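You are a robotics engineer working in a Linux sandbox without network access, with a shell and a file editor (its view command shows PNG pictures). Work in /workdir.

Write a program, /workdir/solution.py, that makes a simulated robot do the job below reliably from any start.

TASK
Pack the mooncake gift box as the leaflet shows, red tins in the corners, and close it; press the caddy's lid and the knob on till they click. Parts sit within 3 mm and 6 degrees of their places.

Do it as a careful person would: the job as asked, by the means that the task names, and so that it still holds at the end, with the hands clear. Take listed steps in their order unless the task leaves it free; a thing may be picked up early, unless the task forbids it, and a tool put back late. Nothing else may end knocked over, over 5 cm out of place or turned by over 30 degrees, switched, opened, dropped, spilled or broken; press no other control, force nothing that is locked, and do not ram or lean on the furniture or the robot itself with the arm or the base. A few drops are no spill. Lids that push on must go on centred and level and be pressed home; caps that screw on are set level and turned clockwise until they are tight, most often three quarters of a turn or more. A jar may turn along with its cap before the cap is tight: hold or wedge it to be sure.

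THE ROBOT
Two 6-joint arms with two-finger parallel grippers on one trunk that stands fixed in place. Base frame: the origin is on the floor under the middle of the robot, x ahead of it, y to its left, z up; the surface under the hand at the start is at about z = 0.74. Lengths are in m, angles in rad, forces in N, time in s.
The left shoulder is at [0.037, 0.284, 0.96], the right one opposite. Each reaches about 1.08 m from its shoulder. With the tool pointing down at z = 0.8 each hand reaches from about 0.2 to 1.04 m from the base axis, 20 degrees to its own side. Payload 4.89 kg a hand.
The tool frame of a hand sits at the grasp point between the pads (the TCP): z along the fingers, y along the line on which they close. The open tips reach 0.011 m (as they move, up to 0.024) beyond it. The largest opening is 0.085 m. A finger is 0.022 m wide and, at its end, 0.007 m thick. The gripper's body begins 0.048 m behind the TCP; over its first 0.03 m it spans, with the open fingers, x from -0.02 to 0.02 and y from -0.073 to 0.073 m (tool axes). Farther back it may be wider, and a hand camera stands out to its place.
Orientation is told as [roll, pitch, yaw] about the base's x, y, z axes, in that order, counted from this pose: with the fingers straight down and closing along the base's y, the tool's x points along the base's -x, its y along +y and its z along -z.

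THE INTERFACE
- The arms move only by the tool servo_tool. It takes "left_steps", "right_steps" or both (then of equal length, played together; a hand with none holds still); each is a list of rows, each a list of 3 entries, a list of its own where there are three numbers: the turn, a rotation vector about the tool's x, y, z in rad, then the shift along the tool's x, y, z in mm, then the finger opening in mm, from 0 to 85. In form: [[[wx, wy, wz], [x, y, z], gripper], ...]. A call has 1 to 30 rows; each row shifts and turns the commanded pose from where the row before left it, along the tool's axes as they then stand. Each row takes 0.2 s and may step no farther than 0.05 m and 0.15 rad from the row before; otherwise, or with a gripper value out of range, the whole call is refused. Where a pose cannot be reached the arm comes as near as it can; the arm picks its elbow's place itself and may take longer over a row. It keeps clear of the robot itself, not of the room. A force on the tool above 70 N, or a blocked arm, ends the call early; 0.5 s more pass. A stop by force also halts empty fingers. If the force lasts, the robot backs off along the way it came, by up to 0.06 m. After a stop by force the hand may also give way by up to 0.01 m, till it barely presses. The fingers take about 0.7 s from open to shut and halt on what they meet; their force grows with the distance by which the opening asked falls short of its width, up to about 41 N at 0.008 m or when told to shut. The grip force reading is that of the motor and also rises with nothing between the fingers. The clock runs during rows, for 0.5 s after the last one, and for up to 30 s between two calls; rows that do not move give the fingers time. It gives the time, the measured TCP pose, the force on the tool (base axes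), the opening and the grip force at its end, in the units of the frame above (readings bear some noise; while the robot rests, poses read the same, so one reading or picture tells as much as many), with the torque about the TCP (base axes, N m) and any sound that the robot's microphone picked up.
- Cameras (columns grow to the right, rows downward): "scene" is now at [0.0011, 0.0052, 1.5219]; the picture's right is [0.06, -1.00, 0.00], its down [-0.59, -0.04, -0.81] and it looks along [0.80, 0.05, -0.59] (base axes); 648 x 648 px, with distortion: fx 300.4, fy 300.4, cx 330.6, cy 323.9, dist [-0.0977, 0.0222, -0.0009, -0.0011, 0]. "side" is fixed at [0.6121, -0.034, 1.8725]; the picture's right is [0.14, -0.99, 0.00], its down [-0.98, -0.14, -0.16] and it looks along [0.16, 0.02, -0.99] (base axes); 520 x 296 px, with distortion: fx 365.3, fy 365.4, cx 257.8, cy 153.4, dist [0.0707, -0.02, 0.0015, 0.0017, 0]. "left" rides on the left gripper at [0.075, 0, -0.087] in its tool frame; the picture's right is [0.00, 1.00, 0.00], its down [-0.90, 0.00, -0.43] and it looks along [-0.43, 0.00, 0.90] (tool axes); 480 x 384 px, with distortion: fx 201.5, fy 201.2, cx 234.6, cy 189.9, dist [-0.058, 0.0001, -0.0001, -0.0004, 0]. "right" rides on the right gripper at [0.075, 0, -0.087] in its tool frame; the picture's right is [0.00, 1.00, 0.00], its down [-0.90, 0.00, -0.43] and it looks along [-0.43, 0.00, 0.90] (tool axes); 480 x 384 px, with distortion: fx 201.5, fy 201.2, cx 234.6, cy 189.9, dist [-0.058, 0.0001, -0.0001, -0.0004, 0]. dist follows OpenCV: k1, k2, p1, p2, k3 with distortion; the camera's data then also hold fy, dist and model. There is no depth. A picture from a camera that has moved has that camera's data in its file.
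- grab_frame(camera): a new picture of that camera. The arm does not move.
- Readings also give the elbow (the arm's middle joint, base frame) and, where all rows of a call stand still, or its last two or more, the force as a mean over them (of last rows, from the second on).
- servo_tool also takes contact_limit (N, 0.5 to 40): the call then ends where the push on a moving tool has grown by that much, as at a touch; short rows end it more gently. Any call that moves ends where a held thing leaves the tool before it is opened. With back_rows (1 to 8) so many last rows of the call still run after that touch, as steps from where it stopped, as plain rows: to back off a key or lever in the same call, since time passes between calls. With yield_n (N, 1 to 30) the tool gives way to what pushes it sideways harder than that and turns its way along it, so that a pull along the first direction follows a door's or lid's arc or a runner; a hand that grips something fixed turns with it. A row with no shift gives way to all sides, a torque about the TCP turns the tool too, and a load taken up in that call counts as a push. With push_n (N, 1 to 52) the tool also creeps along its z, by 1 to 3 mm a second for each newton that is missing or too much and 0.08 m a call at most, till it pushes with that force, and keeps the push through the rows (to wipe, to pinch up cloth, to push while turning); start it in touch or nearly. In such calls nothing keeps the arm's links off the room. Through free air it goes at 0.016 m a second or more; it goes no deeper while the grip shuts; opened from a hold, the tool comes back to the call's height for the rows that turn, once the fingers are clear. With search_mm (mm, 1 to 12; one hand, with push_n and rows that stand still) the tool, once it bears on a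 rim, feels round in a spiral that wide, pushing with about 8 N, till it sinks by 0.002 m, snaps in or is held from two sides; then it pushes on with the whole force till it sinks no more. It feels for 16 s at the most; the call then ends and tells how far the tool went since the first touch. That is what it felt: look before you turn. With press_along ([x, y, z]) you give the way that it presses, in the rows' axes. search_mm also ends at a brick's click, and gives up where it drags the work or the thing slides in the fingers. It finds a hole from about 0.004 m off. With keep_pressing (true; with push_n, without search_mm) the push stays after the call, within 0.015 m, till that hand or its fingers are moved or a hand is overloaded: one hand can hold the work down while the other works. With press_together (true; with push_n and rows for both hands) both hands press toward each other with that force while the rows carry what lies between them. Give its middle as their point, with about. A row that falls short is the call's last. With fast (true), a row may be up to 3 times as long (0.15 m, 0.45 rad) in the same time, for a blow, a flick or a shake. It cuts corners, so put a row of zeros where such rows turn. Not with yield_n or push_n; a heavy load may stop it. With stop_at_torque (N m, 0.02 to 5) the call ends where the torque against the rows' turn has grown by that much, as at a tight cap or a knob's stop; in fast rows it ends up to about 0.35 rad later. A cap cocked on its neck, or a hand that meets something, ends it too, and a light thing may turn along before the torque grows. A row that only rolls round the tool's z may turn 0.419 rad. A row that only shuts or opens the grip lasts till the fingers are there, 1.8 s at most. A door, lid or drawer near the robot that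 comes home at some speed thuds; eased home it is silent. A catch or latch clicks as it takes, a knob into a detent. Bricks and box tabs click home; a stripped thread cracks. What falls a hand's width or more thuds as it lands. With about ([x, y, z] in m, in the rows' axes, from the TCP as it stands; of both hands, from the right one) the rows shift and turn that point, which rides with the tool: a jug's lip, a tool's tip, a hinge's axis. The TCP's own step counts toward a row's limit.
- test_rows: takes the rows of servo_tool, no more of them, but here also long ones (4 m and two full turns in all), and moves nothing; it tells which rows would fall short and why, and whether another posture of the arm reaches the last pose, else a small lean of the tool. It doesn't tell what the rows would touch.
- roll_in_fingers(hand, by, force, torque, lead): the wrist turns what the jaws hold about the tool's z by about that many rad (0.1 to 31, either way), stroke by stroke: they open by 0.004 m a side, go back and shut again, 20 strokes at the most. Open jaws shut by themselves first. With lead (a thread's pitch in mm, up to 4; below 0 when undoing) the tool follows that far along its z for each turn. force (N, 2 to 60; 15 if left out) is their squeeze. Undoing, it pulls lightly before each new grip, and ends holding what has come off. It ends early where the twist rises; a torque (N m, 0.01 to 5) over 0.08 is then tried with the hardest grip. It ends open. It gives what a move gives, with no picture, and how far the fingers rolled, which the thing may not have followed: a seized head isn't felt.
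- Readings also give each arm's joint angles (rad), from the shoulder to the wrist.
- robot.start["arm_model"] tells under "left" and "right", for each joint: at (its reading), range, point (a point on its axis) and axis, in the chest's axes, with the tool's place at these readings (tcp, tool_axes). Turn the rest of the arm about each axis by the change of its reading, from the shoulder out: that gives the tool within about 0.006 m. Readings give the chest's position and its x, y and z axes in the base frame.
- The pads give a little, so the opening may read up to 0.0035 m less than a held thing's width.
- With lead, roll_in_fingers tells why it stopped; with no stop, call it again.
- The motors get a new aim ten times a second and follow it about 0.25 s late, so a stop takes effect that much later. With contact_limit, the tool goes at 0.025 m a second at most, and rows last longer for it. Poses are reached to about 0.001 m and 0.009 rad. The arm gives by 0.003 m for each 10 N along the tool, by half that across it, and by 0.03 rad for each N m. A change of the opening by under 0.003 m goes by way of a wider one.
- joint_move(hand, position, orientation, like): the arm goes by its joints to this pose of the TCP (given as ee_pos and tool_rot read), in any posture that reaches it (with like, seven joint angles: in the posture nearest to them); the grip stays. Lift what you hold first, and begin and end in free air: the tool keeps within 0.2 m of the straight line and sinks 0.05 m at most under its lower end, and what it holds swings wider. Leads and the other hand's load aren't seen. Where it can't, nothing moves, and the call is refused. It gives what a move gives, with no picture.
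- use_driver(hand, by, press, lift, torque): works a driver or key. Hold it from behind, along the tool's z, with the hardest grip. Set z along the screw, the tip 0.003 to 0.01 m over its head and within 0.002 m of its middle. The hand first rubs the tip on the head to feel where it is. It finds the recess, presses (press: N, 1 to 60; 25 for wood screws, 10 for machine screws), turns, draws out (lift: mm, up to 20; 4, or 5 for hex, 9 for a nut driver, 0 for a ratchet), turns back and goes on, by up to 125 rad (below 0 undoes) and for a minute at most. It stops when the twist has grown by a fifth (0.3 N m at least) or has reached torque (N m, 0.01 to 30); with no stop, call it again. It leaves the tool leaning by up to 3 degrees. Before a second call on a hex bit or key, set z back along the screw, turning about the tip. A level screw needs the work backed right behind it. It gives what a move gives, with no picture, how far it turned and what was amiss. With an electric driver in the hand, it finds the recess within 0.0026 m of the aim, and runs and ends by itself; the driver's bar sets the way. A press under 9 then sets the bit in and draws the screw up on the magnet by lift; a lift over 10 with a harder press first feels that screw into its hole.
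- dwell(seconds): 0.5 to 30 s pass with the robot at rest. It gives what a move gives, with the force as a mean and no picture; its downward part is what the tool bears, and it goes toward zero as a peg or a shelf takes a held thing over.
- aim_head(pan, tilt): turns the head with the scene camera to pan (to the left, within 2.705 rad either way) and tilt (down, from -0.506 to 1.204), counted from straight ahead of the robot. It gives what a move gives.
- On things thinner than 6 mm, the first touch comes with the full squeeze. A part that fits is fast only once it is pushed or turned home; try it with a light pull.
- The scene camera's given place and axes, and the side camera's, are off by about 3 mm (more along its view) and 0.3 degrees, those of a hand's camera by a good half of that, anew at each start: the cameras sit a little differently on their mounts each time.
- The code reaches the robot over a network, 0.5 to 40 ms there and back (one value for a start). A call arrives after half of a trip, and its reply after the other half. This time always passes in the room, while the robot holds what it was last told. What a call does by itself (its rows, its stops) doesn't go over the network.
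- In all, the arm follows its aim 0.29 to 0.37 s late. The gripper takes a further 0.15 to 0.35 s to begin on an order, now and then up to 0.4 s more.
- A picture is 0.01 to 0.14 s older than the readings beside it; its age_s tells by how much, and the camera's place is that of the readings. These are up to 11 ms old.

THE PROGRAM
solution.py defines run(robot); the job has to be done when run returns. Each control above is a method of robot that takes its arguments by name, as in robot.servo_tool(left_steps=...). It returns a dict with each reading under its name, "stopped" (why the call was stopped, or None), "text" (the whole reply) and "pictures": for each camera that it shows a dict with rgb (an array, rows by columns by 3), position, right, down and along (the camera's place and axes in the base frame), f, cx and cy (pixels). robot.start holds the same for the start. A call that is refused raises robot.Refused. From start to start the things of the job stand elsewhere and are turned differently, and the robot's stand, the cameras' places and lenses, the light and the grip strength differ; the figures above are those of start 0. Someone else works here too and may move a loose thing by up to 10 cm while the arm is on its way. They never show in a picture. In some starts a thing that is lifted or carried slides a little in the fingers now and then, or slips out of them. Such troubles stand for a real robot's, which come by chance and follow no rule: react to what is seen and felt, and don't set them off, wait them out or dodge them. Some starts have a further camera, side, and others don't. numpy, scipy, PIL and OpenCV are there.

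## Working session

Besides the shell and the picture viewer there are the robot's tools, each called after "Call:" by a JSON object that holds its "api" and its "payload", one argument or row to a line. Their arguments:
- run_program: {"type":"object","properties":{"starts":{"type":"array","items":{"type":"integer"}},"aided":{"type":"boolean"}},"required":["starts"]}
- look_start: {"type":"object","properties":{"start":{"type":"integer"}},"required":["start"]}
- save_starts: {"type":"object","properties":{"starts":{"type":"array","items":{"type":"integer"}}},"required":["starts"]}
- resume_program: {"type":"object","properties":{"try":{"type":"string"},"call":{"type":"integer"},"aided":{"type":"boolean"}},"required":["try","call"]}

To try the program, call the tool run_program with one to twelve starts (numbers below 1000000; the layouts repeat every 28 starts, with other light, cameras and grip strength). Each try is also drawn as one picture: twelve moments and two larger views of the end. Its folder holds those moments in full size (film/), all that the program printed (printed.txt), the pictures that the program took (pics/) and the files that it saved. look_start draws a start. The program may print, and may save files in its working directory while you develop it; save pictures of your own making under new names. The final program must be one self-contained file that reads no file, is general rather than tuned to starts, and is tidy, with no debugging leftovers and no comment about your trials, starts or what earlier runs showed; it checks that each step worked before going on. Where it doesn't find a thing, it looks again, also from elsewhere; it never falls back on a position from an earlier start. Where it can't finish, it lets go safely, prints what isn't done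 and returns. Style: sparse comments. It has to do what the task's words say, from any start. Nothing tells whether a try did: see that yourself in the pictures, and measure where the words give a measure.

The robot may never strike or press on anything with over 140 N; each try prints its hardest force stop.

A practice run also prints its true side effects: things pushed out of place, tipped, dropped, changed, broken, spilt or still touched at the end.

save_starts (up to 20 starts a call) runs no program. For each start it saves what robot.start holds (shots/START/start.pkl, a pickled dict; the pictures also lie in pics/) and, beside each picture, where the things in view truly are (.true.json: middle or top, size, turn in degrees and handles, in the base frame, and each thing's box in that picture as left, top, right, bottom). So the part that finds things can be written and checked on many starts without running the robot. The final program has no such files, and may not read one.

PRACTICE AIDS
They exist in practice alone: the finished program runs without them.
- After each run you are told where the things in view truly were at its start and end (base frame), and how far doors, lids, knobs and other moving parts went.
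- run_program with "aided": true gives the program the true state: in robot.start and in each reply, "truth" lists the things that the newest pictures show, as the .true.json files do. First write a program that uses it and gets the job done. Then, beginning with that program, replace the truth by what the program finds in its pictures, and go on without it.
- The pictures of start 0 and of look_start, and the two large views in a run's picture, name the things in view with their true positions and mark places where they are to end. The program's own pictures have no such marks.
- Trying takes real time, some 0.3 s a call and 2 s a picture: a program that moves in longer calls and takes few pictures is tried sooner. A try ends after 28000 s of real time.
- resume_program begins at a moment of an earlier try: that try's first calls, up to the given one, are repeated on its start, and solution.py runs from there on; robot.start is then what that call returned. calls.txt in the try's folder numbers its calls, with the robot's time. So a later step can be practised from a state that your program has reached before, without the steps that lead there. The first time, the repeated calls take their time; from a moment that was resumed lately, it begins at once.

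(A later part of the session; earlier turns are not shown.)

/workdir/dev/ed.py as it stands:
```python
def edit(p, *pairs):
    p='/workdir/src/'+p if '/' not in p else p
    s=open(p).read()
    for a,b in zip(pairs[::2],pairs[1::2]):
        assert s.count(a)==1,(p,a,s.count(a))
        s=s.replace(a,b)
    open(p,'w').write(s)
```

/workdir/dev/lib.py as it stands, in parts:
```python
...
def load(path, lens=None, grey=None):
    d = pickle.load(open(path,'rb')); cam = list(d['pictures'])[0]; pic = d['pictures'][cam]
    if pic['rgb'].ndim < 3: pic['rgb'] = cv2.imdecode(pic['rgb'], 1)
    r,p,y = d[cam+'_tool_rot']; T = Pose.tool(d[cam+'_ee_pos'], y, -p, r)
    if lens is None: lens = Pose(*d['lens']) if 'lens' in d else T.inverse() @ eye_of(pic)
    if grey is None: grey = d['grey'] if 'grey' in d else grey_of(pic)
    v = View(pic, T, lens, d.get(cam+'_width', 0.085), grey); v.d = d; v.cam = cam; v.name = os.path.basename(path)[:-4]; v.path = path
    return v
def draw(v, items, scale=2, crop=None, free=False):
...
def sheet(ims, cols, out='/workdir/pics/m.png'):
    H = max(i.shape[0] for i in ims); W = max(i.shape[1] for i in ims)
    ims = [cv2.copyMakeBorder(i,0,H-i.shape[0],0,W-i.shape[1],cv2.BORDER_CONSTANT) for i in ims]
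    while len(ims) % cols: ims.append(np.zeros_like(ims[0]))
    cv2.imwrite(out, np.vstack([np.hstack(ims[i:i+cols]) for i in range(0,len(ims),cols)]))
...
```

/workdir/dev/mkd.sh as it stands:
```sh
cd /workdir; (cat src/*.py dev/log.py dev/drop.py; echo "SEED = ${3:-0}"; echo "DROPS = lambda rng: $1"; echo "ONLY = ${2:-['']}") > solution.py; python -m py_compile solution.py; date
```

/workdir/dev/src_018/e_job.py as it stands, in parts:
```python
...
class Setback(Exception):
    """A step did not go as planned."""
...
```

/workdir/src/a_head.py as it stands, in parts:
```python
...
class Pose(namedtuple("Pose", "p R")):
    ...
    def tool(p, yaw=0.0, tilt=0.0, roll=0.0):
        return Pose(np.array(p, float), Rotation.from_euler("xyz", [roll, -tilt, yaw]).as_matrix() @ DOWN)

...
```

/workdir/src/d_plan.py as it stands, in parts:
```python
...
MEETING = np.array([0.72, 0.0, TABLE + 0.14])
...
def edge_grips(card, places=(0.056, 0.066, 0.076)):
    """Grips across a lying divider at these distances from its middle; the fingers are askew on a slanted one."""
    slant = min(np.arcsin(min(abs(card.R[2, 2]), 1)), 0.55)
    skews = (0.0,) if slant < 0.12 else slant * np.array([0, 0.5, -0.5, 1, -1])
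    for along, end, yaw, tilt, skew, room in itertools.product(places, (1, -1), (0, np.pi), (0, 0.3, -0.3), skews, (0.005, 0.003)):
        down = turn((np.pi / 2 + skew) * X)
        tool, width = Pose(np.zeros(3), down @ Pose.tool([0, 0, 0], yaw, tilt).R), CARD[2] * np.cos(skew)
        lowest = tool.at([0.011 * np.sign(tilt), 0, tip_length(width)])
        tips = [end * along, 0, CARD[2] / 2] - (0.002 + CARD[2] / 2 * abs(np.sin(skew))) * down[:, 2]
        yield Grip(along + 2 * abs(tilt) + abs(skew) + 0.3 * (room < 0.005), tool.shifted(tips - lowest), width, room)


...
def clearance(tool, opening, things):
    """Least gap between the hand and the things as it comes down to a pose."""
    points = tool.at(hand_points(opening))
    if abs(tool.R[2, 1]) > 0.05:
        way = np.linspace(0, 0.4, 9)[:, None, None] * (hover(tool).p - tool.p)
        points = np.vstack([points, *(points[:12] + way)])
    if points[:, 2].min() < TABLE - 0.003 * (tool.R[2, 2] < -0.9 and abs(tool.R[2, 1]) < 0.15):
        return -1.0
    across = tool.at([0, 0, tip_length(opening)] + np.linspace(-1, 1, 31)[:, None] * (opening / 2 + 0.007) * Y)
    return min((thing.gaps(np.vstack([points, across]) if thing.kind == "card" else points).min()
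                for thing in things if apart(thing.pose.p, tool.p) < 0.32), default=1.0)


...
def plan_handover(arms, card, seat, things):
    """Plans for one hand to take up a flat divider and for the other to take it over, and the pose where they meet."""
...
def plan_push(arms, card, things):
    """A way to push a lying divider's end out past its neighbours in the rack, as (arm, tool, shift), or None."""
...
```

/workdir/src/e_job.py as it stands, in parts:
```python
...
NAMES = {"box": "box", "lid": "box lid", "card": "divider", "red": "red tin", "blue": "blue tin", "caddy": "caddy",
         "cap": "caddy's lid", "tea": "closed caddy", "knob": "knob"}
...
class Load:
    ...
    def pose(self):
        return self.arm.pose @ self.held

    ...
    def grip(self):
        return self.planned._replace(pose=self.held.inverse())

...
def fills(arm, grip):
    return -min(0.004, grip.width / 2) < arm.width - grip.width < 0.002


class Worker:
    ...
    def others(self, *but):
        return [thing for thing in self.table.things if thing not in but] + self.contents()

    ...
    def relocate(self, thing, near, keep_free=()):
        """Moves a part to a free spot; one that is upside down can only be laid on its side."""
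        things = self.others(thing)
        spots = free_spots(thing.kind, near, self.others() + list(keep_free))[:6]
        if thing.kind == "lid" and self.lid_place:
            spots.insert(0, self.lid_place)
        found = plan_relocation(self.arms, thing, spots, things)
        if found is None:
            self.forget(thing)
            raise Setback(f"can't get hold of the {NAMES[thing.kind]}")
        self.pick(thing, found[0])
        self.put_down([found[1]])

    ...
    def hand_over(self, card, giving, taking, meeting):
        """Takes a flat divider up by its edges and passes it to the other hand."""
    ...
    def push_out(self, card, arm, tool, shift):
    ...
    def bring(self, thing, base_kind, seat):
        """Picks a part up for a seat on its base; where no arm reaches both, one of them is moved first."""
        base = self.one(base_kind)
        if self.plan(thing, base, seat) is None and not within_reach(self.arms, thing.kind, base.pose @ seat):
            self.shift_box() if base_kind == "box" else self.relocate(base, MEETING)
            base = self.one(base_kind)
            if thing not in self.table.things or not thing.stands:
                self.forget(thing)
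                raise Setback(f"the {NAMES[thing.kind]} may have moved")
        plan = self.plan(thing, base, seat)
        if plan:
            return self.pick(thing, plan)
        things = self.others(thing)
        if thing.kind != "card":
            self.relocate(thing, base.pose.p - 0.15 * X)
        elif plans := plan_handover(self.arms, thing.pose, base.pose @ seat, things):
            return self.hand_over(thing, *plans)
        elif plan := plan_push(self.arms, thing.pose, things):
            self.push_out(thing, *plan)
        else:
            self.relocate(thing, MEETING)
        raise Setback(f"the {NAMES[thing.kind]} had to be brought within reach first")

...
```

```bash
cd /workdir && python - <<'E'
exec(open('/workdir/dev/ed.py').read())
s=open('/workdir/src/e_job.py').read()
a=s.index('''        things = self.others(thing)
        if thing.kind != "card":''');b=s.index('''        raise Setback(f"the {NAMES[thing.kind]} had to be brought''')
s=s[:a]+'''        is_card, things = thing.kind == "card", self.others(thing)
        plans = is_card and plan_handover(self.arms, thing.pose, base.pose @ seat, things)
        push = is_card and (not plans or plans[0].cost > 1.5) and plan_push(self.arms, thing.pose, things)
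        if push:
            self.push_out(thing, *push)
        elif plans:
            return self.hand_over(thing, *plans)
        else:
            self.relocate(thing, MEETING if is_card else base.pose.p - 0.15 * X)
'''+s[b:]
open('/workdir/src/e_job.py','w').write(s)
E
sh dev/mkd.sh "{'divider 1': 0.01, 'divider 2': 0.01}" "['divider 1', 'divider 2']" 3
```

```text
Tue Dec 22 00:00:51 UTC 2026
```

Call:
{"api": "run_program", "payload": {
  "starts": [29,33,32,38]
}}

```text
start 29: the program ran to its end; ended at 331 s after 163 calls; force stops 0; side effects: none; picture: runs/029_start29/film.png
truly, at the start (base frame, m): 
truly, at the end (base frame, m): mooncake box base middle [0.827, 0.051, 0.758], turned -89.0 degrees; slotted card divider middle [0.828, 0.079, 0.761], turned 1.0 degrees; slotted card divider middle [0.828, 0.021, 0.761], turned -179.0 degrees; slotted card divider middle [0.726, -0.173, 0.759], turned -104.0 degrees; slotted card divider middle [0.761, -0.182, 0.759], turned -104.0 degrees; lotus mooncake tin middle [0.98, 0.014, 0.762], turned -98.0 degrees; lotus mooncake tin middle [0.801, -0.315, 0.762], turned -73.0 degrees; lotus mooncake tin middle [0.925, -0.281, 0.762], turned 179.0 degrees; lotus mooncake tin middle [0.959, -0.115, 0.762], turned -48.0 degrees; bean mooncake tin middle [1.029, -0.242, 0.762], turned 138.0 degrees; bean mooncake tin middle [0.979, -0.381, 0.762], turned 81.0 degrees; bean mooncake tin middle [0.895, -0.201, 0.762], turned -122.0 degrees; bean mooncake tin middle [0.804, -0.442, 0.762], turned -92.0 degrees; tea caddy middle [0.653, 0.069, 0.76], turned 80.0 degrees; mooncake box lid middle [0.876, 0.335, 0.771], turned -41.0 degrees; tea caddy lid middle [0.648, 0.351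, 0.746], turned 82.0 degrees
Setback: the divider slipped out of the fingers.
Setback: the divider slipped out of the fingers.
The box is packed and closed.

start 33: the program ran to its end; ended at 416 s after 189 calls; force stops 0; side effects: none; picture: runs/029_start33/film.png
truly, at the start (base frame, m): 
truly, at the end (base frame, m): mooncake box base middle [0.867, 0.148, 0.758], turned 6.0 degrees; slotted card divider middle [0.864, 0.177, 0.761], turned -174.0 degrees; slotted card divider middle [0.871, 0.119, 0.761], turned 6.0 degrees; slotted card divider middle [0.726, -0.137, 0.759], turned -91.0 degrees; slotted card divider middle [0.762, -0.138, 0.759], turned -91.0 degrees; lotus mooncake tin middle [0.744, -0.307, 0.762], turned 49.0 degrees; lotus mooncake tin middle [0.854, -0.155, 0.762], turned 102.0 degrees; lotus mooncake tin middle [1.023, -0.351, 0.762], turned 140.0 degrees; lotus mooncake tin middle [0.832, -0.353, 0.762], turned 94.0 degrees; bean mooncake tin middle [0.833, -0.037, 0.762], turned 28.0 degrees; bean mooncake tin middle [0.957, -0.125, 0.762], turned 104.0 degrees; bean mooncake tin middle [1.022, -0.222, 0.762], turned 2.0 degrees; bean mooncake tin middle [0.887, -0.24, 0.762], turned -71.0 degrees; tea caddy middle [0.704, 0.043, 0.76], turned 17.0 degrees; mooncake box lid middle [0.85, 0.392, 0.771], turned -5.0 degrees; tea caddy lid middle [0.671, 0.404, 0.746], turned -81.0 degrees
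Setback: the divider slipped out of the fingers.
Setback: the divider slipped out of the fingers.
Setback: the fingers missed the divider.
The box is packed and closed.

start 32: the program ran to its end; ended at 294 s after 139 calls; force stops 0; side effects: none; picture: runs/029_start32/film.png
truly, at the start (base frame, m): 
truly, at the end (base frame, m): mooncake box base middle [0.908, -0.048, 0.758], turned 6.0 degrees; slotted card divider middle [0.905, -0.019, 0.761], turned -174.0 degrees; slotted card divider middle [0.911, -0.076, 0.761], turned -174.0 degrees; slotted card divider middle [0.724, -0.268, 0.759], turned -87.0 degrees; slotted card divider middle [0.76, -0.266, 0.759], turned -87.0 degrees; lotus mooncake tin middle [0.894, -0.225, 0.762], turned -92.0 degrees; lotus mooncake tin middle [0.84, -0.3, 0.762], turned 171.0 degrees; lotus mooncake tin middle [0.973, -0.34, 0.762], turned 16.0 degrees; lotus mooncake tin middle [1.026, -0.524, 0.762], turned 83.0 degrees; bean mooncake tin middle [0.765, -0.438, 0.762], turned -175.0 degrees; bean mooncake tin middle [0.775, -0.571, 0.762], turned 57.0 degrees; bean mooncake tin middle [1.094, -0.379, 0.762], turned -131.0 degrees; bean mooncake tin middle [0.929, -0.487, 0.762], turned 91.0 degrees; tea caddy middle [0.66, 0.114, 0.76], turned -175.0 degrees; mooncake box lid middle [0.924, 0.202, 0.771], turned -100.0 degrees; tea caddy lid middle [0.723, -0.116, 0.746], turned 126.0 degrees
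Setback: the divider slipped out of the fingers.
Setback: the divider has moved.
The box is packed and closed.

start 38: the program ran to its end; ended at 470 s after 219 calls; force stops 0; side effects: none; picture: runs/029_start38/film.png
truly, at the start (base frame, m): 
truly, at the end (base frame, m): mooncake box base middle [0.825, 0.018, 0.758], turned -89.0 degrees; slotted card divider middle [0.825, 0.047, 0.761], turned -179.0 degrees; slotted card divider middle [0.826, -0.011, 0.761], turned -179.0 degrees; slotted card divider middle [0.718, -0.25, 0.759], turned -86.0 degrees; slotted card divider middle [0.754, -0.248, 0.759], turned -86.0 degrees; lotus mooncake tin middle [0.895, -0.32, 0.762], turned 2.0 degrees; lotus mooncake tin middle [0.648, -0.115, 0.762], turned -165.0 degrees; lotus mooncake tin middle [1.009, -0.212, 0.762], turned -54.0 degrees; lotus mooncake tin middle [0.988, -0.465, 0.762], turned -23.0 degrees; bean mooncake tin middle [0.733, -0.428, 0.762], turned 79.0 degrees; bean mooncake tin middle [0.824, -0.448, 0.762], turned 107.0 degrees; bean mooncake tin middle [0.972, -0.08, 0.762], turned 5.0 degrees; bean mooncake tin middle [0.851, -0.187, 0.762], turned 52.0 degrees; tea caddy middle [0.652, -0.009, 0.76], turned -148.0 degrees; mooncake box lid middle [0.876, 0.337, 0.771], turned 20.0 degrees; tea caddy lid middle [0.668, 0.116, 0.746], turned -49.0 degrees
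Setback: the divider slipped out of the fingers.
Setback: the divider slipped out of the fingers.
Setback: the fingers missed the divider.
The box is packed and closed.
```

```bash
cd /workdir; for s in 29 33 32 38; do echo == $s; awk '$1>=118' runs/029_start$s/log.txt | cut -c1-150 | grep -E "DROP|FALLEN|DO |feel 12|PRINT|GONE|NEW|LOST|pick|grip 1[0-9]|grip 20|!!|inhand.* w 2[0-9]" | grep -v "grip 18.0" | sed 's/near \[[^]]*\]//' ; done; grep -B4 "missed" runs/029_start3[38]/log.txt | cut -c1-170
```

```text
== 29
 132.7   DROP card [688.6, -171.2, 819.2]
 134.8 PRINT Setback: the divider slipped out of the fingers.
 156.5   FALLEN v029 card  ('at', [689.6, -171.8, 760.0], 'axis', [0.01, -0.0, 1.0])
 165.6  pick card right tilt 0.0 cost 0.09 grip [0.0, 0.0, 36.5] 2.0
 204.6  pick card left tilt 0.0 cost 0.09 grip [0.0, 0.0, 36.5] 2.0
 231.7   DROP card [652.5, -151.1, 819.3]
 233.8 PRINT Setback: the divider slipped out of the fingers.
 261.4   FALLEN v043 card  ('at', [653.0, -151.5, 768.8], 'axis', [0.0, 0.0, 1.0])
 261.4  pick card left tilt 0.0 cost 0.09 grip [0.0, 0.0, 36.5] 2.0
 293.4   DO level_divider
 331.3 PRINT The box is packed and closed.
== 33
 133.9   !! left stopped in row 4 (left hand): the held thing left the tool; the commanded pose is now the measured one [] at [688.7, -137.6, 854.4] w
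 133.9 PRINT Setback: the divider slipped out of the fingers.
 161.7   FALLEN v028 card  ('at', [689.6, -136.5, 759.6], 'axis', [-0.01, 0.0, 1.0])
 171.4  pick card left tilt 0.0 cost 0.08 grip [0.0, 0.0, 36.5] 2.0
 224.9  pick card left tilt 0.0 cost 0.07 grip [0.0, 0.0, 36.5] 2.0
 251.9   DROP card [646.3, -134.7, 818.3]
 253.8 PRINT Setback: the divider slipped out of the fingers.
 281.4   FALLEN v042 card  ('at', [625.3, -131.9, 744.2], 'axis', [-0.96, 0.04, -0.27])
 281.4   DO hand_over
 281.4  pick card right tilt 0.0 cost 0.79 grip [66.0, -19.6, 11.3] 27.7
 302.4    grip 19.7 -> 20.6 0.1
 305.6 PRINT Setback: the fingers missed the divider.
 329.6   FALLEN v049 card  ('at', [623.3, -131.8, 744.1], 'axis', [-0.96, 0.03, -0.27])
 329.6   DO hand_over
 329.6  pick card right tilt 0.0 cost 0.81 grip [-76.0, -19.6, 11.3] 27.7
 347.4    grip 19.7 -> 28.1 33.5
 350.4    inhand v051 card d [0.0, 0.0, -0.0] rot [-0.0, -0.0, 0.0] sup 0.00 seen 0.00 w 28.1
 382.6   DO level_divider
 416.1 PRINT The box is packed and closed.
== 32
 138.2   DROP card [681.4, -271.1, 820.2]
 140.3 PRINT Setback: the divider slipped out of the fingers.
 163.0   FALLEN v029 card  ('at', [681.1, -272.1, 768.3], 'axis', [-0.01, 0.0, 1.0])
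 163.0  pick card right tilt 0.1 cost 0.22 grip [-1.3, 0.0, 37.5] 2.0
 187.7   DO level_divider
 228.3  pick card right tilt 0.2 cost 0.32 grip [-2.6, 0.0, 38.2] 2.0
 235.1 PRINT Setback: the divider has moved.
 241.7  pick card right tilt 0.2 cost 0.32 grip [-2.6, 0.0, 38.2] 2.0
 294.2 PRINT The box is packed and closed.
== 38
 136.3   DROP card [687.1, -245.8, 819.4]
 138.3 PRINT Setback: the divider slipped out of the fingers.
 160.5   FALLEN v029 card  ('at', [686.7, -245.8, 768.3], 'axis', [-0.0, -0.0, 1.0])
 160.5  pick card right tilt 0.0 cost 0.11 grip [0.0, 0.0, 36.5] 2.0
 186.7   DO level_divider
 228.2  pick card left tilt 0.0 cost 0.08 grip [0.0, 0.0, 36.5] 2.0
 255.1   DROP card [641.7, -255.2, 820.1]
 257.5 PRINT Setback: the divider slipped out of the fingers.
 284.8   FALLEN v043 card  ('at', [659.3, -253.1, 751.3], 'axis', [0.89, 0.05, -0.44])
 284.8   DO hand_over
 284.8  pick card right tilt 0.0 cost 1.05 grip [76.0, -18.0, 9.8] 27.3
 306.3    grip 19.3 -> 27.5 29.5
 309.3    inhand v045 card d [0.9, 0.0, -0.0] rot [0.0, 2.5, 1.3] sup 0.94 seen 0.49 w 27.5
 330.2    grip 20.0 -> 19.9 0.0
 332.1 PRINT Setback: the fingers missed the divider.
 332.1   DO put_back
 375.1   FALLEN v051 card  ('at', [659.0, -253.0, 751.9], 'axis', [0.87, 0.05, -0.49])
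 375.1   DO hand_over
 375.1  pick card left tilt 0.0 cost 1.16 grip [-76.0, -17.6, 9.4] 27.1
 399.7    grip 19.1 -> 28.1 30.4
 402.7    inhand v053 card d [-1.4, 0.1, -0.1] rot [0.0, 5.7, 3.2] sup 0.57 seen 0.49 w 27.8
 433.8   DO level_divider
 469.9 PRINT The box is packed and closed.
runs/029_start33/log.txt- 291.7    see v043 card [638.7, -132.5] d [0.0, 0.0] dyaw 0.0 
runs/029_start33/log.txt- 297.2    feel 4 asked -76.3 went [10.1, -0.4, -71.7] True F [-0.2, -0.5, 0.1] T [-0.01, 0.04, -0.04]
runs/029_start33/log.txt- 302.4    grip 19.7 -> 20.6 0.1
runs/029_start33/log.txt- 304.1    grip 37.7 -> 38.0 0.1
runs/029_start33/log.txt: 305.6 PRINT Setback: the fingers missed the divider.
--
runs/029_start38/log.txt- 309.3    inhand v045 card d [0.9, 0.0, -0.0] rot [0.0, 2.5, 1.3] sup 0.94 seen 0.49 w 27.5
runs/029_start38/log.txt- 325.8    feel 4 asked -73.7 went [-1.3, -122.1, -73.6] False F [-0.6, 0.1, 0.4] T [0.02, -0.02, -0.02]
runs/029_start38/log.txt- 329.0    grip -6.0 -> 4.6 30.2
runs/029_start38/log.txt- 330.2    grip 20.0 -> 19.9 0.0
runs/029_start38/log.txt: 332.1 PRINT Setback: the fingers missed the divider.
```

```bash
cd /workdir && awk '$1>=218 && $1<256' runs/029_start32/log.txt | cut -c1-170; python - <<'E'
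exec(open('/workdir/dev/ed.py').read())
edit('d_plan.py','abs(tool.R[2, 1]) < 0.15','abs(tool.R[2, 1]) < 0.07','slant < 0.12','slant < 0.06')
edit('e_job.py', "< arm.width - grip.width < 0.002", "< arm.width - grip.width < (0.002 if grip.width > 0.01 else 0.004)")
E
cat > dev/t8.py <<'E'
exec(open('/workdir/dev/lib.py').read())
ims=[]
for n in sys.argv[2:]:
    v = load('/workdir/runs/%s/v%03d.pkl' % (sys.argv[1],int(n)))
    ims.append(draw(v,[(k,Pose(p,R)) for k,p,R in v.d['things'] if k!='rack'],scale=1.5 if len(sys.argv)>4 else 2))
sheet(ims,3 if len(ims)>2 else len(ims))
E
python dev/t8.py 029_start32 35 36 37
```

```text
 219.2    feel 7 asked -26.0 went [1.2, 0.9, -20.5] True F [-0.1, -0.3, 0.7] T [-0.02, 0.0, 0.01]
 220.6    grip 18.0 -> 18.0 0.1
 223.8    see v034 box [909.8, -49.6] d [-0.9, 0.2] dyaw 1.3 
 223.8    check v034 card [0.0, 0.0]
 223.8 STEP insert_divider ['divider 2']
 228.3  pick card right tilt 0.2 cost 0.32 grip [-2.6, 0.0, 38.2] 2.0
 235.1    see v036 card [651.1, -248.2] d [6.3, 24.7] dyaw -1.6 
 235.1 PRINT Setback: the divider has moved.
 235.1 STEP insert_divider ['divider 2']
 241.7  pick card right tilt 0.2 cost 0.32 grip [-2.6, 0.0, 38.2] 2.0
 248.5    see v038 card [652.0, -272.0] d [1.1, -0.7] dyaw -0.2 
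 253.8    feel 4 asked -73.8 went [-1.5, 0.8, -73.8] False F [-1.0, 0.3, -0.4] T [0.03, 0.02, -0.04]
```

View /workdir/pics/m.png

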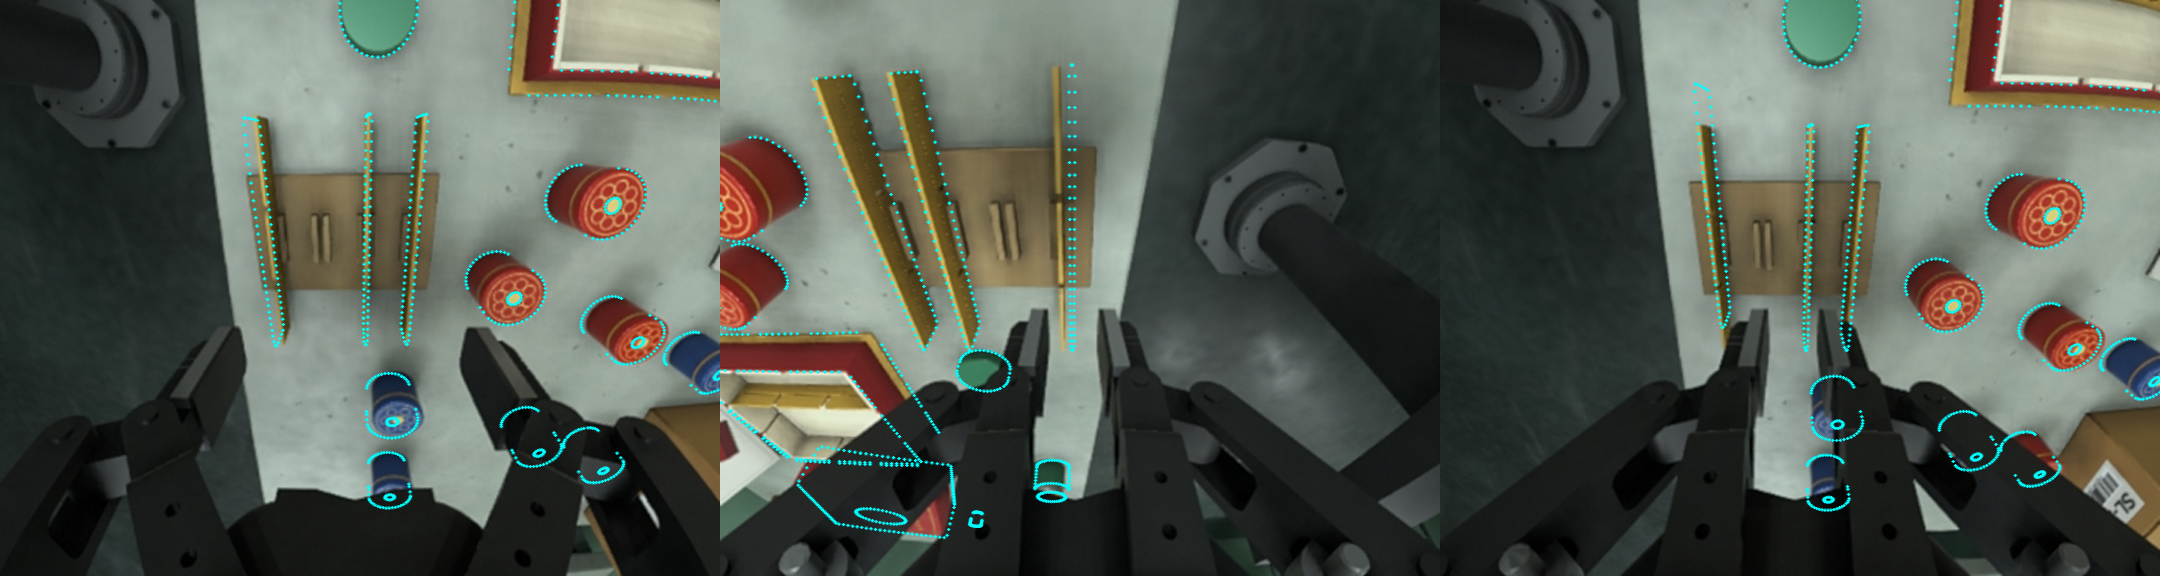

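```bash
cd /workdir && sh dev/mkd.sh "{'cap': 0.01, 'closed caddy': 0.01, 'knob': 0.01, 'lid': 0.01}" "['caddy', 'closed', 'knob', 'box lid']" 5
```

```text
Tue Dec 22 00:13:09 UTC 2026
```

Call:
{"api": "run_program", "payload": {
  "starts": [28,31,39,40]
}}

```text
start 28: the program ran to its end; ended at 432 s after 224 calls; force stops 0; side effects: none; picture: runs/030_start28/film.png
truly, at the start (base frame, m): 
truly, at the end (base frame, m): 
Setback: the fingers missed the caddy's lid.
Setback: the caddy's lid has moved.
Setback: the closed caddy slipped out of the fingers.
Setback: the knob slipped out of the fingers.
Setback: the box lid slipped out of the fingers.
The box is packed and closed.

start 31: the program ran to its end; ended at 825 s after 374 calls; force stops 0; side effects: mc knob on the floor; picture: runs/030_start31/film.png
truly, at the start (base frame, m): mooncake box base middle [0.88, 0.181, 0.758], turned 180.0 degrees; slotted card divider middle [0.653, -0.148, 0.759], turned -91.0 degrees; slotted card divider middle [0.689, -0.148, 0.759], turned -91.0 degrees; slotted card divider middle [0.725, -0.149, 0.759], turned -91.0 degrees; slotted card divider middle [0.761, -0.149, 0.759], turned -91.0 degrees; lotus mooncake tin middle [0.917, -0.029, 0.762], turned -127.0 degrees; lotus mooncake tin middle [0.87, -0.362, 0.762], turned 47.0 degrees; lotus mooncake tin middle [0.857, -0.119, 0.762], turned -22.0 degrees; lotus mooncake tin middle [0.94, -0.145, 0.762], turned 12.0 degrees; bean mooncake tin middle [0.676, 0.052, 0.762], turned -29.0 degrees; bean mooncake tin middle [0.771, -0.299, 0.762], turned -132.0 degrees; bean mooncake tin middle [0.997, -0.241, 0.762], turned 114.0 degrees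; bean mooncake tin middle [0.975, -0.335, 0.762], turned -139.0 degrees; tea caddy middle [0.814, -0.009, 0.76], turned -108.0 degrees; mooncake box lid middle [0.886, 0.485, 0.771], turned 150.0 degrees; tea caddy lid middle [0.694, 0.287, 0.746], turned -65.0 degrees
truly, at the end (base frame, m): mooncake box base middle [0.88, 0.181, 0.758], turned 180.0 degrees; slotted card divider middle [0.653, -0.148, 0.759], turned -91.0 degrees; slotted card divider middle [0.689, -0.148, 0.759], turned -91.0 degrees; slotted card divider middle [0.725, -0.149, 0.759], turned -91.0 degrees; slotted card divider middle [0.761, -0.149, 0.759], turned -91.0 degrees; lotus mooncake tin middle [0.917, -0.029, 0.762], turned -127.0 degrees; lotus mooncake tin middle [0.87, -0.362, 0.762], turned 47.0 degrees; lotus mooncake tin middle [0.857, -0.119, 0.762], turned -22.0 degrees; lotus mooncake tin middle [0.94, -0.145, 0.762], turned 12.0 degrees; bean mooncake tin middle [0.676, 0.052, 0.762], turned -29.0 degrees; bean mooncake tin middle [0.771, -0.299, 0.762], turned -132.0 degrees; bean mooncake tin middle [0.997, -0.241, 0.762], turned 114.0 degrees; bean mooncake tin middle [0.975, -0.335, 0.762], turned -139.0 degrees; tea caddy middle [0.881, 0.182, 0.767], turned -100.0 degrees; mooncake box lid middle [0.886, 0.485, 0.771], turned 150.0 degrees; tea caddy lid middle [0.881, 0.182, 0.785], turned -65.0 degrees
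Setback: the caddy's lid slipped out of the fingers.
Setback: the closed caddy slipped out of the fingers.
Setback: the knob slipped out of the fingers.
Setback: can't get hold of the knob.
Setback: can't get hold of the knob.
Setback: can't get hold of the knob.
Setback: can't get hold of the knob.
Setback: can't get hold of the knob.
Setback: can't get hold of the knob.
Not done: knob, box lid.

start 39: the program ran to its end; ended at 393 s after 211 calls; force stops 0; side effects: none; picture: runs/030_start39/film.png
truly, at the start (base frame, m): mooncake box base middle [0.888, 0.123, 0.758], turned 12.0 degrees; slotted card divider middle [0.649, -0.137, 0.759], turned -88.0 degrees; slotted card divider middle [0.685, -0.136, 0.759], turned -88.0 degrees; slotted card divider middle [0.721, -0.135, 0.759], turned -88.0 degrees; slotted card divider middle [0.757, -0.134, 0.759], turned -88.0 degrees; lotus mooncake tin middle [0.856, -0.109, 0.762], turned 75.0 degrees; lotus mooncake tin middle [0.829, -0.254, 0.762], turned -122.0 degrees; lotus mooncake tin middle [0.722, -0.314, 0.762], turned 113.0 degrees; lotus mooncake tin middle [1.026, -0.206, 0.762], turned -82.0 degrees; bean mooncake tin middle [0.942, -0.05, 0.762], turned -44.0 degrees; bean mooncake tin middle [0.979, -0.301, 0.762], turned 69.0 degrees; bean mooncake tin middle [0.714, 0.056, 0.762], turned -127.0 degrees; bean mooncake tin middle [0.941, -0.168, 0.762], turned 162.0 degrees; tea caddy middle [0.702, 0.154, 0.76], turned -72.0 degrees; mooncake box lid middle [0.882, 0.434, 0.771], turned 24.0 degrees; tea caddy lid middle [0.675, 0.556, 0.746], turned -103.0 degrees
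truly, at the end (base frame, m): mooncake box base middle [0.888, 0.123, 0.758], turned 12.0 degrees; slotted card divider middle [0.649, -0.137, 0.759], turned -88.0 degrees; slotted card divider middle [0.685, -0.136, 0.759], turned -88.0 degrees; slotted card divider middle [0.721, -0.135, 0.759], turned -88.0 degrees; slotted card divider middle [0.757, -0.134, 0.759], turned -88.0 degrees; lotus mooncake tin middle [0.856, -0.109, 0.762], turned 75.0 degrees; lotus mooncake tin middle [0.829, -0.254, 0.762], turned -122.0 degrees; lotus mooncake tin middle [0.722, -0.314, 0.762], turned 113.0 degrees; lotus mooncake tin middle [1.026, -0.206, 0.762], turned -82.0 degrees; bean mooncake tin middle [0.942, -0.05, 0.762], turned -44.0 degrees; bean mooncake tin middle [0.979, -0.301, 0.762], turned 69.0 degrees; bean mooncake tin middle [0.714, 0.056, 0.762], turned -127.0 degrees; bean mooncake tin middle [0.941, -0.168, 0.762], turned 162.0 degrees; tea caddy middle [0.888, 0.124, 0.767], turned -63.0 degrees; mooncake box lid middle [0.887, 0.123, 0.775], turned 12.0 degrees; tea caddy lid middle [0.888, 0.124, 0.785], turned -150.0 degrees
Setback: the caddy's lid slipped out of the fingers.
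Setback: the closed caddy slipped out of the fingers.
Setback: the fingers missed the knob.
Setback: the knob has moved.
Setback: the box lid slipped out of the fingers.
The box is packed and closed.

start 40: the program ran to its end; ended at 537 s after 230 calls; force stops 0; side effects: none; picture: runs/030_start40/film.png
truly, at the start (base frame, m): mooncake box base middle [0.865, 0.094, 0.758], turned -87.0 degrees; slotted card divider middle [0.693, -0.103, 0.759], turned -107.0 degrees; slotted card divider middle [0.728, -0.113, 0.759], turned -107.0 degrees; slotted card divider middle [0.762, -0.124, 0.759], turned -107.0 degrees; slotted card divider middle [0.797, -0.134, 0.759], turned -107.0 degrees; lotus mooncake tin middle [0.883, -0.308, 0.762], turned -30.0 degrees; lotus mooncake tin middle [0.72, -0.262, 0.762], turned 156.0 degrees; lotus mooncake tin middle [0.937, -0.117, 0.762], turned -170.0 degrees; lotus mooncake tin middle [0.907, -0.209, 0.762], turned 111.0 degrees; bean mooncake tin middle [0.707, 0.156, 0.762], turned -71.0 degrees; bean mooncake tin middle [0.788, -0.369, 0.762], turned -172.0 degrees; bean mooncake tin middle [0.92, -0.39, 0.762], turned -98.0 degrees; bean mooncake tin middle [1.048, -0.219, 0.762], turned 56.0 degrees; tea caddy middle [0.701, 0.262, 0.76], turned -76.0 degrees; mooncake box lid middle [0.866, 0.346, 0.771], turned 9.0 degrees; tea caddy lid middle [0.673, 0.39, 0.746], turned -35.0 degrees
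truly, at the end (base frame, m): mooncake box base middle [0.865, 0.094, 0.758], turned -87.0 degrees; slotted card divider middle [0.693, -0.103, 0.759], turned -107.0 degrees; slotted card divider middle [0.728, -0.113, 0.759], turned -107.0 degrees; slotted card divider middle [0.762, -0.124, 0.759], turned -107.0 degrees; slotted card divider middle [0.797, -0.134, 0.759], turned -107.0 degrees; lotus mooncake tin middle [0.883, -0.308, 0.762], turned -30.0 degrees; lotus mooncake tin middle [0.72, -0.262, 0.762], turned 156.0 degrees; lotus mooncake tin middle [0.937, -0.117, 0.762], turned -170.0 degrees; lotus mooncake tin middle [0.907, -0.209, 0.762], turned 111.0 degrees; bean mooncake tin middle [0.707, 0.156, 0.762], turned -71.0 degrees; bean mooncake tin middle [0.788, -0.369, 0.762], turned -172.0 degrees; bean mooncake tin middle [0.92, -0.39, 0.762], turned -98.0 degrees; bean mooncake tin middle [1.048, -0.219, 0.762], turned 56.0 degrees; tea caddy middle [0.866, 0.094, 0.767], turned -86.0 degrees; mooncake box lid middle [0.938, 0.41, 0.771], turned 10.0 degrees; tea caddy lid middle [0.866, 0.094, 0.785], turned -63.0 degrees
Setback: the caddy's lid slipped out of the fingers.
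Setback: the closed caddy slipped out of the fingers.
Setback: the knob slipped out of the fingers.
Setback: the knob slipped out of the fingers.
Setback: can't get hold of the knob.
Setback: can't get hold of the knob.
Setback: can't get hold of the knob.
Setback: can't get hold of the knob.
Setback: can't get hold of the knob.
Not done: knob, box lid.
```

```bash
cd /workdir; for s in 28 31 39 40; do echo == $s; awk '$1>=100' runs/030_start$s/log.txt | cut -c1-170 | grep -E "DROP|FALLEN|DO |DID|PRINT|GONE|NEW|LOST|pick|survey" | cut -c1-140| head -32 ; done; grep -B7 "missed" runs/030_start{28,39}/log.txt | cut -c19-190
```

```text
== 28
 106.4  pick cap left tilt 0.0 cost 0.26 grip [0.0, 0.0, 23.1] 49.4
 130.3 PRINT Setback: the fingers missed the caddy's lid.
 130.3  pick cap left tilt 0.0 cost 0.29 grip [0.0, 0.0, 23.1] 49.4
 134.7    see v023 cap [662.6, 279.5] d [0.0, 0.0] dyaw 0.0 LOST
 134.7    GONE v023 cap [662.6, 279.5]
 134.7    NEW v023 cap [692.1, 236.1] 0.0
 134.7 PRINT Setback: the caddy's lid has moved.
 134.7  pick cap left tilt 0.0 cost 0.28 grip [0.0, 0.0, 23.1] 49.4
 167.9  pick tea left tilt 0.0 cost 0.01 grip [0.0, 0.0, 54.6] 49.4
 187.3   DROP tea [634.8, 190.4, 815.0]
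 189.4 PRINT Setback: the closed caddy slipped out of the fingers.
 210.3   FALLEN v034 tea near [634.8, 190.4, 815.0] ('at', [633.5, 191.4, 762.0], 'axis', [-0.0, -0.0, 1.0])
 210.3  pick tea left tilt 0.0 cost 0.01 grip [0.0, 0.0, 54.6] 49.4
 254.7  pick knob left tilt 0.0 cost 0.01 grip [0.0, 0.0, 32.0] 22.0
 277.4   DROP knob [670.5, 366.3, 816.2]
 279.7 PRINT Setback: the knob slipped out of the fingers.
 302.1   FALLEN v046 knob near [670.5, 366.3, 816.2] ('at', [670.5, 366.4, 750.4], 'axis', [-0.01, -0.02, 1.0])
 302.1  pick knob left tilt 0.0 cost 0.00 grip [0.0, 0.0, 32.0] 22.0
 346.6  pick lid left tilt 0.0 cost 0.01 grip [0.0, 0.0, 84.8] 22.0
 364.5   DROP lid [877.5, 403.9, 814.3]
 366.6 PRINT Setback: the box lid slipped out of the fingers.
 387.2   FALLEN v057 lid near [877.5, 403.9, 814.3] ('at', [878.7, 402.3, 766.3], 'axis', [0.0, 0.0, 1.0])
 387.2  pick lid left tilt 0.0 cost 0.01 grip [0.0, 0.0, 84.8] 22.0
 432.4 PRINT The box is packed and closed.
== 31
 105.5  pick cap left tilt 0.0 cost 0.26 grip [0.0, 0.0, 23.1] 49.4
 130.2   DROP cap [693.7, 294.2, 814.5]
 132.2 PRINT Setback: the caddy's lid slipped out of the fingers.
 153.5   FALLEN v028 cap near [693.7, 294.1, 814.5] ('at', [692.1, 294.4, 745.5], 'axis', [0.01, 0.01, 1.0])
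 153.5  pick cap left tilt 0.0 cost 0.26 grip [0.0, 0.0, 23.1] 49.4
 194.0  pick tea left tilt 0.0 cost 0.00 grip [0.0, 0.0, 54.6] 49.4
 213.4   DROP tea [815.2, -15.6, 815.5]
 215.4 PRINT Setback: the closed caddy slipped out of the fingers.
 242.3   FALLEN v039 tea near [815.2, -15.6, 815.5] ('at', [795.8, -35.3, 762.2], 'axis', [0.0, 0.01, 1.0])
 242.3  pick tea left tilt 0.0 cost 0.00 grip [0.0, 0.0, 54.6] 49.4
 289.4  pick knob left tilt 0.0 cost 0.01 grip [0.0, 0.0, 32.0] 22.0
 308.1   DROP knob [716.6, 216.9, 813.9]
 310.2 PRINT Setback: the knob slipped out of the fingers.
 331.9   FALLEN v051 knob near [716.6, 216.9, 813.9] ('at', [874.1, 422.2, 786.1], 'axis', [0.3, 0.26, 0.92])
 361.8   FALLEN v057 knob near [874.1, 422.2, 786.1] None
 397.6 survey to v065 [('lid', 0.88, 0.49), ('box', 0.88, 0.18), ('red', 0.94, -0.15), ('red', 0.85, -0.12), ('red', 0.87, -0.36), ('red', 0
 425.9   FALLEN v071 knob near [831.0, 448.0, 793.0] ('at', [879.3, 416.3, 788.3], 'axis', [-0.82, 0.5, -0.27])
 425.9   DO relocate
 425.9 PRINT Setback: can't get hold of the knob.
 460.6   FALLEN v077 knob near [887.9, 411.1, 791.2] ('at', [1184.2, 542.1, 751.8], 'axis', [0.79, -0.44, -0.43])
 489.8   FALLEN v083 knob near [1184.2, 542.1, 751.8] None
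 522.7 survey to v091 [('lid', 0.88, 0.49), ('box', 0.88, 0.18), ('red', 0.94, -0.15), ('red', 0.85, -0.12), ('red', 0.87, -0.36), ('red', 0
 549.9   FALLEN v097 knob near [876.0, 421.0, 793.0] ('at', [915.4, 471.2, 781.9], 'axis', [0.87, -0.42, 0.27])
 549.9   DO relocate
 549.9 PRINT Setback: can't get hold of the knob.
 583.2   FALLEN v103 knob near [906.3, 475.6, 779.1] None
 622.1 survey to v111 [('lid', 0.88, 0.49), ('box', 0.88, 0.18), ('red', 0.94, -0.15), ('red', 0.85, -0.12), ('red', 0.87, -0.36), ('red', 0
 649.1   FALLEN v117 knob near [876.0, 421.0, 793.0] ('at', [909.6, 463.4, 781.4], 'axis', [0.7, -0.69, 0.19])
 649.1   DO relocate
 649.1 PRINT Setback: can't get hold of the knob.
 681.2   FALLEN v123 knob near [902.3, 470.7, 779.5] ('at', [909.2, 509.8, 781.9], 'axis', [0.65, 0.68, 0.33])
 681.2   DO relocate
== 39
 104.8  pick cap left tilt 0.0 cost 0.26 grip [0.0, 0.0, 23.1] 49.4
 128.7   DROP cap [667.2, 557.7, 814.5]
 130.7 PRINT Setback: the caddy's lid slipped out of the fingers.
 152.6   FALLEN v028 cap near [667.2, 557.7, 814.5] ('at', [634.3, 546.2, 746.2], 'axis', [-0.01, 0.02, 1.0])
 152.6  pick cap left tilt 0.0 cost 0.26 grip [0.0, 0.0, 23.1] 49.4
 189.5  pick tea left tilt 0.0 cost 0.01 grip [0.0, 0.0, 54.6] 49.4
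 207.6   DROP tea [694.8, 157.4, 815.0]
 209.8 PRINT Setback: the closed caddy slipped out of the fingers.
 230.2   FALLEN v039 tea near [694.8, 157.4, 815.0] ('at', [696.3, 156.4, 761.8], 'axis', [-0.0, 0.0, 1.0])
 230.2  pick tea left tilt 0.0 cost 0.01 grip [0.0, 0.0, 54.6] 49.4
 266.2  pick knob left tilt 0.0 cost 0.01 grip [0.0, 0.0, 32.0] 22.0
 280.4 PRINT Setback: the fingers missed the knob.
 280.4  pick knob left tilt 0.0 cost 0.04 grip [0.0, 0.0, 32.0] 22.0
 284.4    see v046 knob [673.4, 442.4] d [0.0, 0.0] dyaw 0.0 LOST
 284.4    GONE v046 knob [673.4, 442.4]
 284.4    NEW v046 knob [698.1, 514.7] 0.0
 284.4 PRINT Setback: the knob has moved.
 284.4  pick knob left tilt 0.0 cost 0.01 grip [0.0, 0.0, 32.0] 22.0
 310.2  pick lid left tilt 0.0 cost 0.01 grip [0.0, 0.0, 84.8] 22.0
 328.7   DROP lid [874.2, 425.6, 815.9]
 330.7 PRINT Setback: the box lid slipped out of the fingers.
 350.8   FALLEN v057 lid near [874.2, 425.6, 815.9] ('at', [873.5, 429.7, 766.1], 'axis', [0.0, -0.0, 1.0])
 350.8  pick lid left tilt 0.0 cost 0.00 grip [0.0, 0.0, 84.8] 22.0
 393.0 PRINT The box is packed and closed.
== 40
 107.8  pick cap left tilt 0.0 cost 0.26 grip [0.0, 0.0, 23.1] 49.4
 136.2   DROP cap [668.2, 393.0, 813.9]
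 138.5 PRINT Setback: the caddy's lid slipped out of the fingers.
 161.2   FALLEN v028 cap near [668.2, 393.0, 813.9] ('at', [670.1, 390.7, 746.2], 'axis', [0.01, 0.02, 1.0])
 161.2  pick cap left tilt 0.0 cost 0.26 grip [0.0, 0.0, 23.1] 49.4
 200.2  pick tea left tilt 0.0 cost 0.01 grip [0.0, 0.0, 54.6] 49.4
 211.9 PRINT Setback: the closed caddy slipped out of the fingers.
 232.8   FALLEN v038 tea near [700.0, 261.1, 814.3] ('at', [709.5, 284.4, 761.7], 'axis', [-0.0, -0.0, 1.0])
 232.8  pick tea left tilt 0.0 cost 0.01 grip [0.0, 0.0, 54.6] 49.4
 277.2  pick knob left tilt 0.0 cost 0.01 grip [0.0, 0.0, 32.0] 22.0
 298.9   DROP knob [664.1, 457.2, 815.1]
 301.0 PRINT Setback: the knob slipped out of the fingers.
 323.5   FALLEN v050 knob near [664.1, 457.2, 815.1] ('at', [663.5, 457.1, 754.7], 'axis', [0.02, -0.0, -1.0])
 323.5   DO relocate
 323.5  pick knob left tilt 1.0 cost 0.83 grip [-17.3, 0.0, 4.0] 22.0
 350.4 PRINT Setback: the knob slipped out of the fingers.
 374.2   FALLEN v057 knob near [664.0, 457.8, 839.1] ('at', [673.3, 409.8, 751.2], 'axis', [0.02, 0.0, -1.0])
 374.2   DO relocate
 374.2 PRINT Setback: can't get hold of the knob.
 410.3   FALLEN v063 knob near [673.1, 409.8, 761.7] ('at', [673.6, 409.8, 750.7], 'axis', [-0.01, -0.01, -1.0])
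 410.3   DO relocate
 410.3 PRINT Setback: can't get hold of the knob.
 447.1   FALLEN v069 knob near [673.7, 410.0, 761.2] ('at', [673.5, 410.1, 750.6], 'axis', [-0.0, -0.01, -1.0])
 447.1   DO relocate
 447.1 PRINT Setback: can't get hold of the knob.
 485.1   FALLEN v075 knob near [673.6, 410.3, 761.1] ('at', [673.6, 410.0, 750.9], 'axis', [-0.01, -0.01, -1.0])
 485.1   DO relocate
 485.1 PRINT Setback: can't get hold of the knob.
 520.5   FALLEN v081 knob near [673.7, 410.2, 761.4] ('at', [673.6, 409.9, 750.5], 'axis', [-0.01, -0.01, -1.0])
 520.5   DO relocate
 520.5 PRINT Setback: can't get hold of the knob.
 537.3 PRINT Not done: knob, box lid.
og.txt-  78.1 STEP calibrate []
og.txt- 106.4 STEP press_on ['cap', 'caddy']
og.txt- 106.4  pick cap left tilt 0.0 cost 0.26 grip [0.0, 0.0, 23.1] 49.4
og.txt- 116.4    see v021 cap [662.6, 279.5] d [0.6, 1.4] dyaw 0.0 
og.txt- 121.6    feel 4 asked -74.0 went [-1.9, 1.8, -73.2] False F [0.4, -0.2, -0.4] T [0.01, -0.01, 0.0]
og.txt- 127.4    grip 41.4 -> 40.9 0.1
og.txt- 128.8    grip 63.4 -> 63.2 0.0
og.txt: 130.3 PRINT Setback: the fingers missed the caddy's lid.

og.txt- 266.2    check v043 tea [-0.5, 0.3]
og.txt- 266.2 STEP press_on ['knob', 'lid']
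og.txt- 266.2  pick knob left tilt 0.0 cost 0.01 grip [0.0, 0.0, 32.0] 22.0
og.txt- 269.8    see v044 knob [673.4, 442.4] d [-0.2, 0.5] dyaw 0.0 
og.txt- 274.8    feel 4 asked -74.3 went [-0.6, -1.1, -74.8] False F [-0.1, -0.8, 0.3] T [0.01, 0.0, -0.03]
og.txt- 277.7    grip 14.0 -> 14.1 0.1
og.txt- 278.9    grip 38.0 -> 37.9 0.1
og.txt: 280.4 PRINT Setback: the fingers missed the knob.
```

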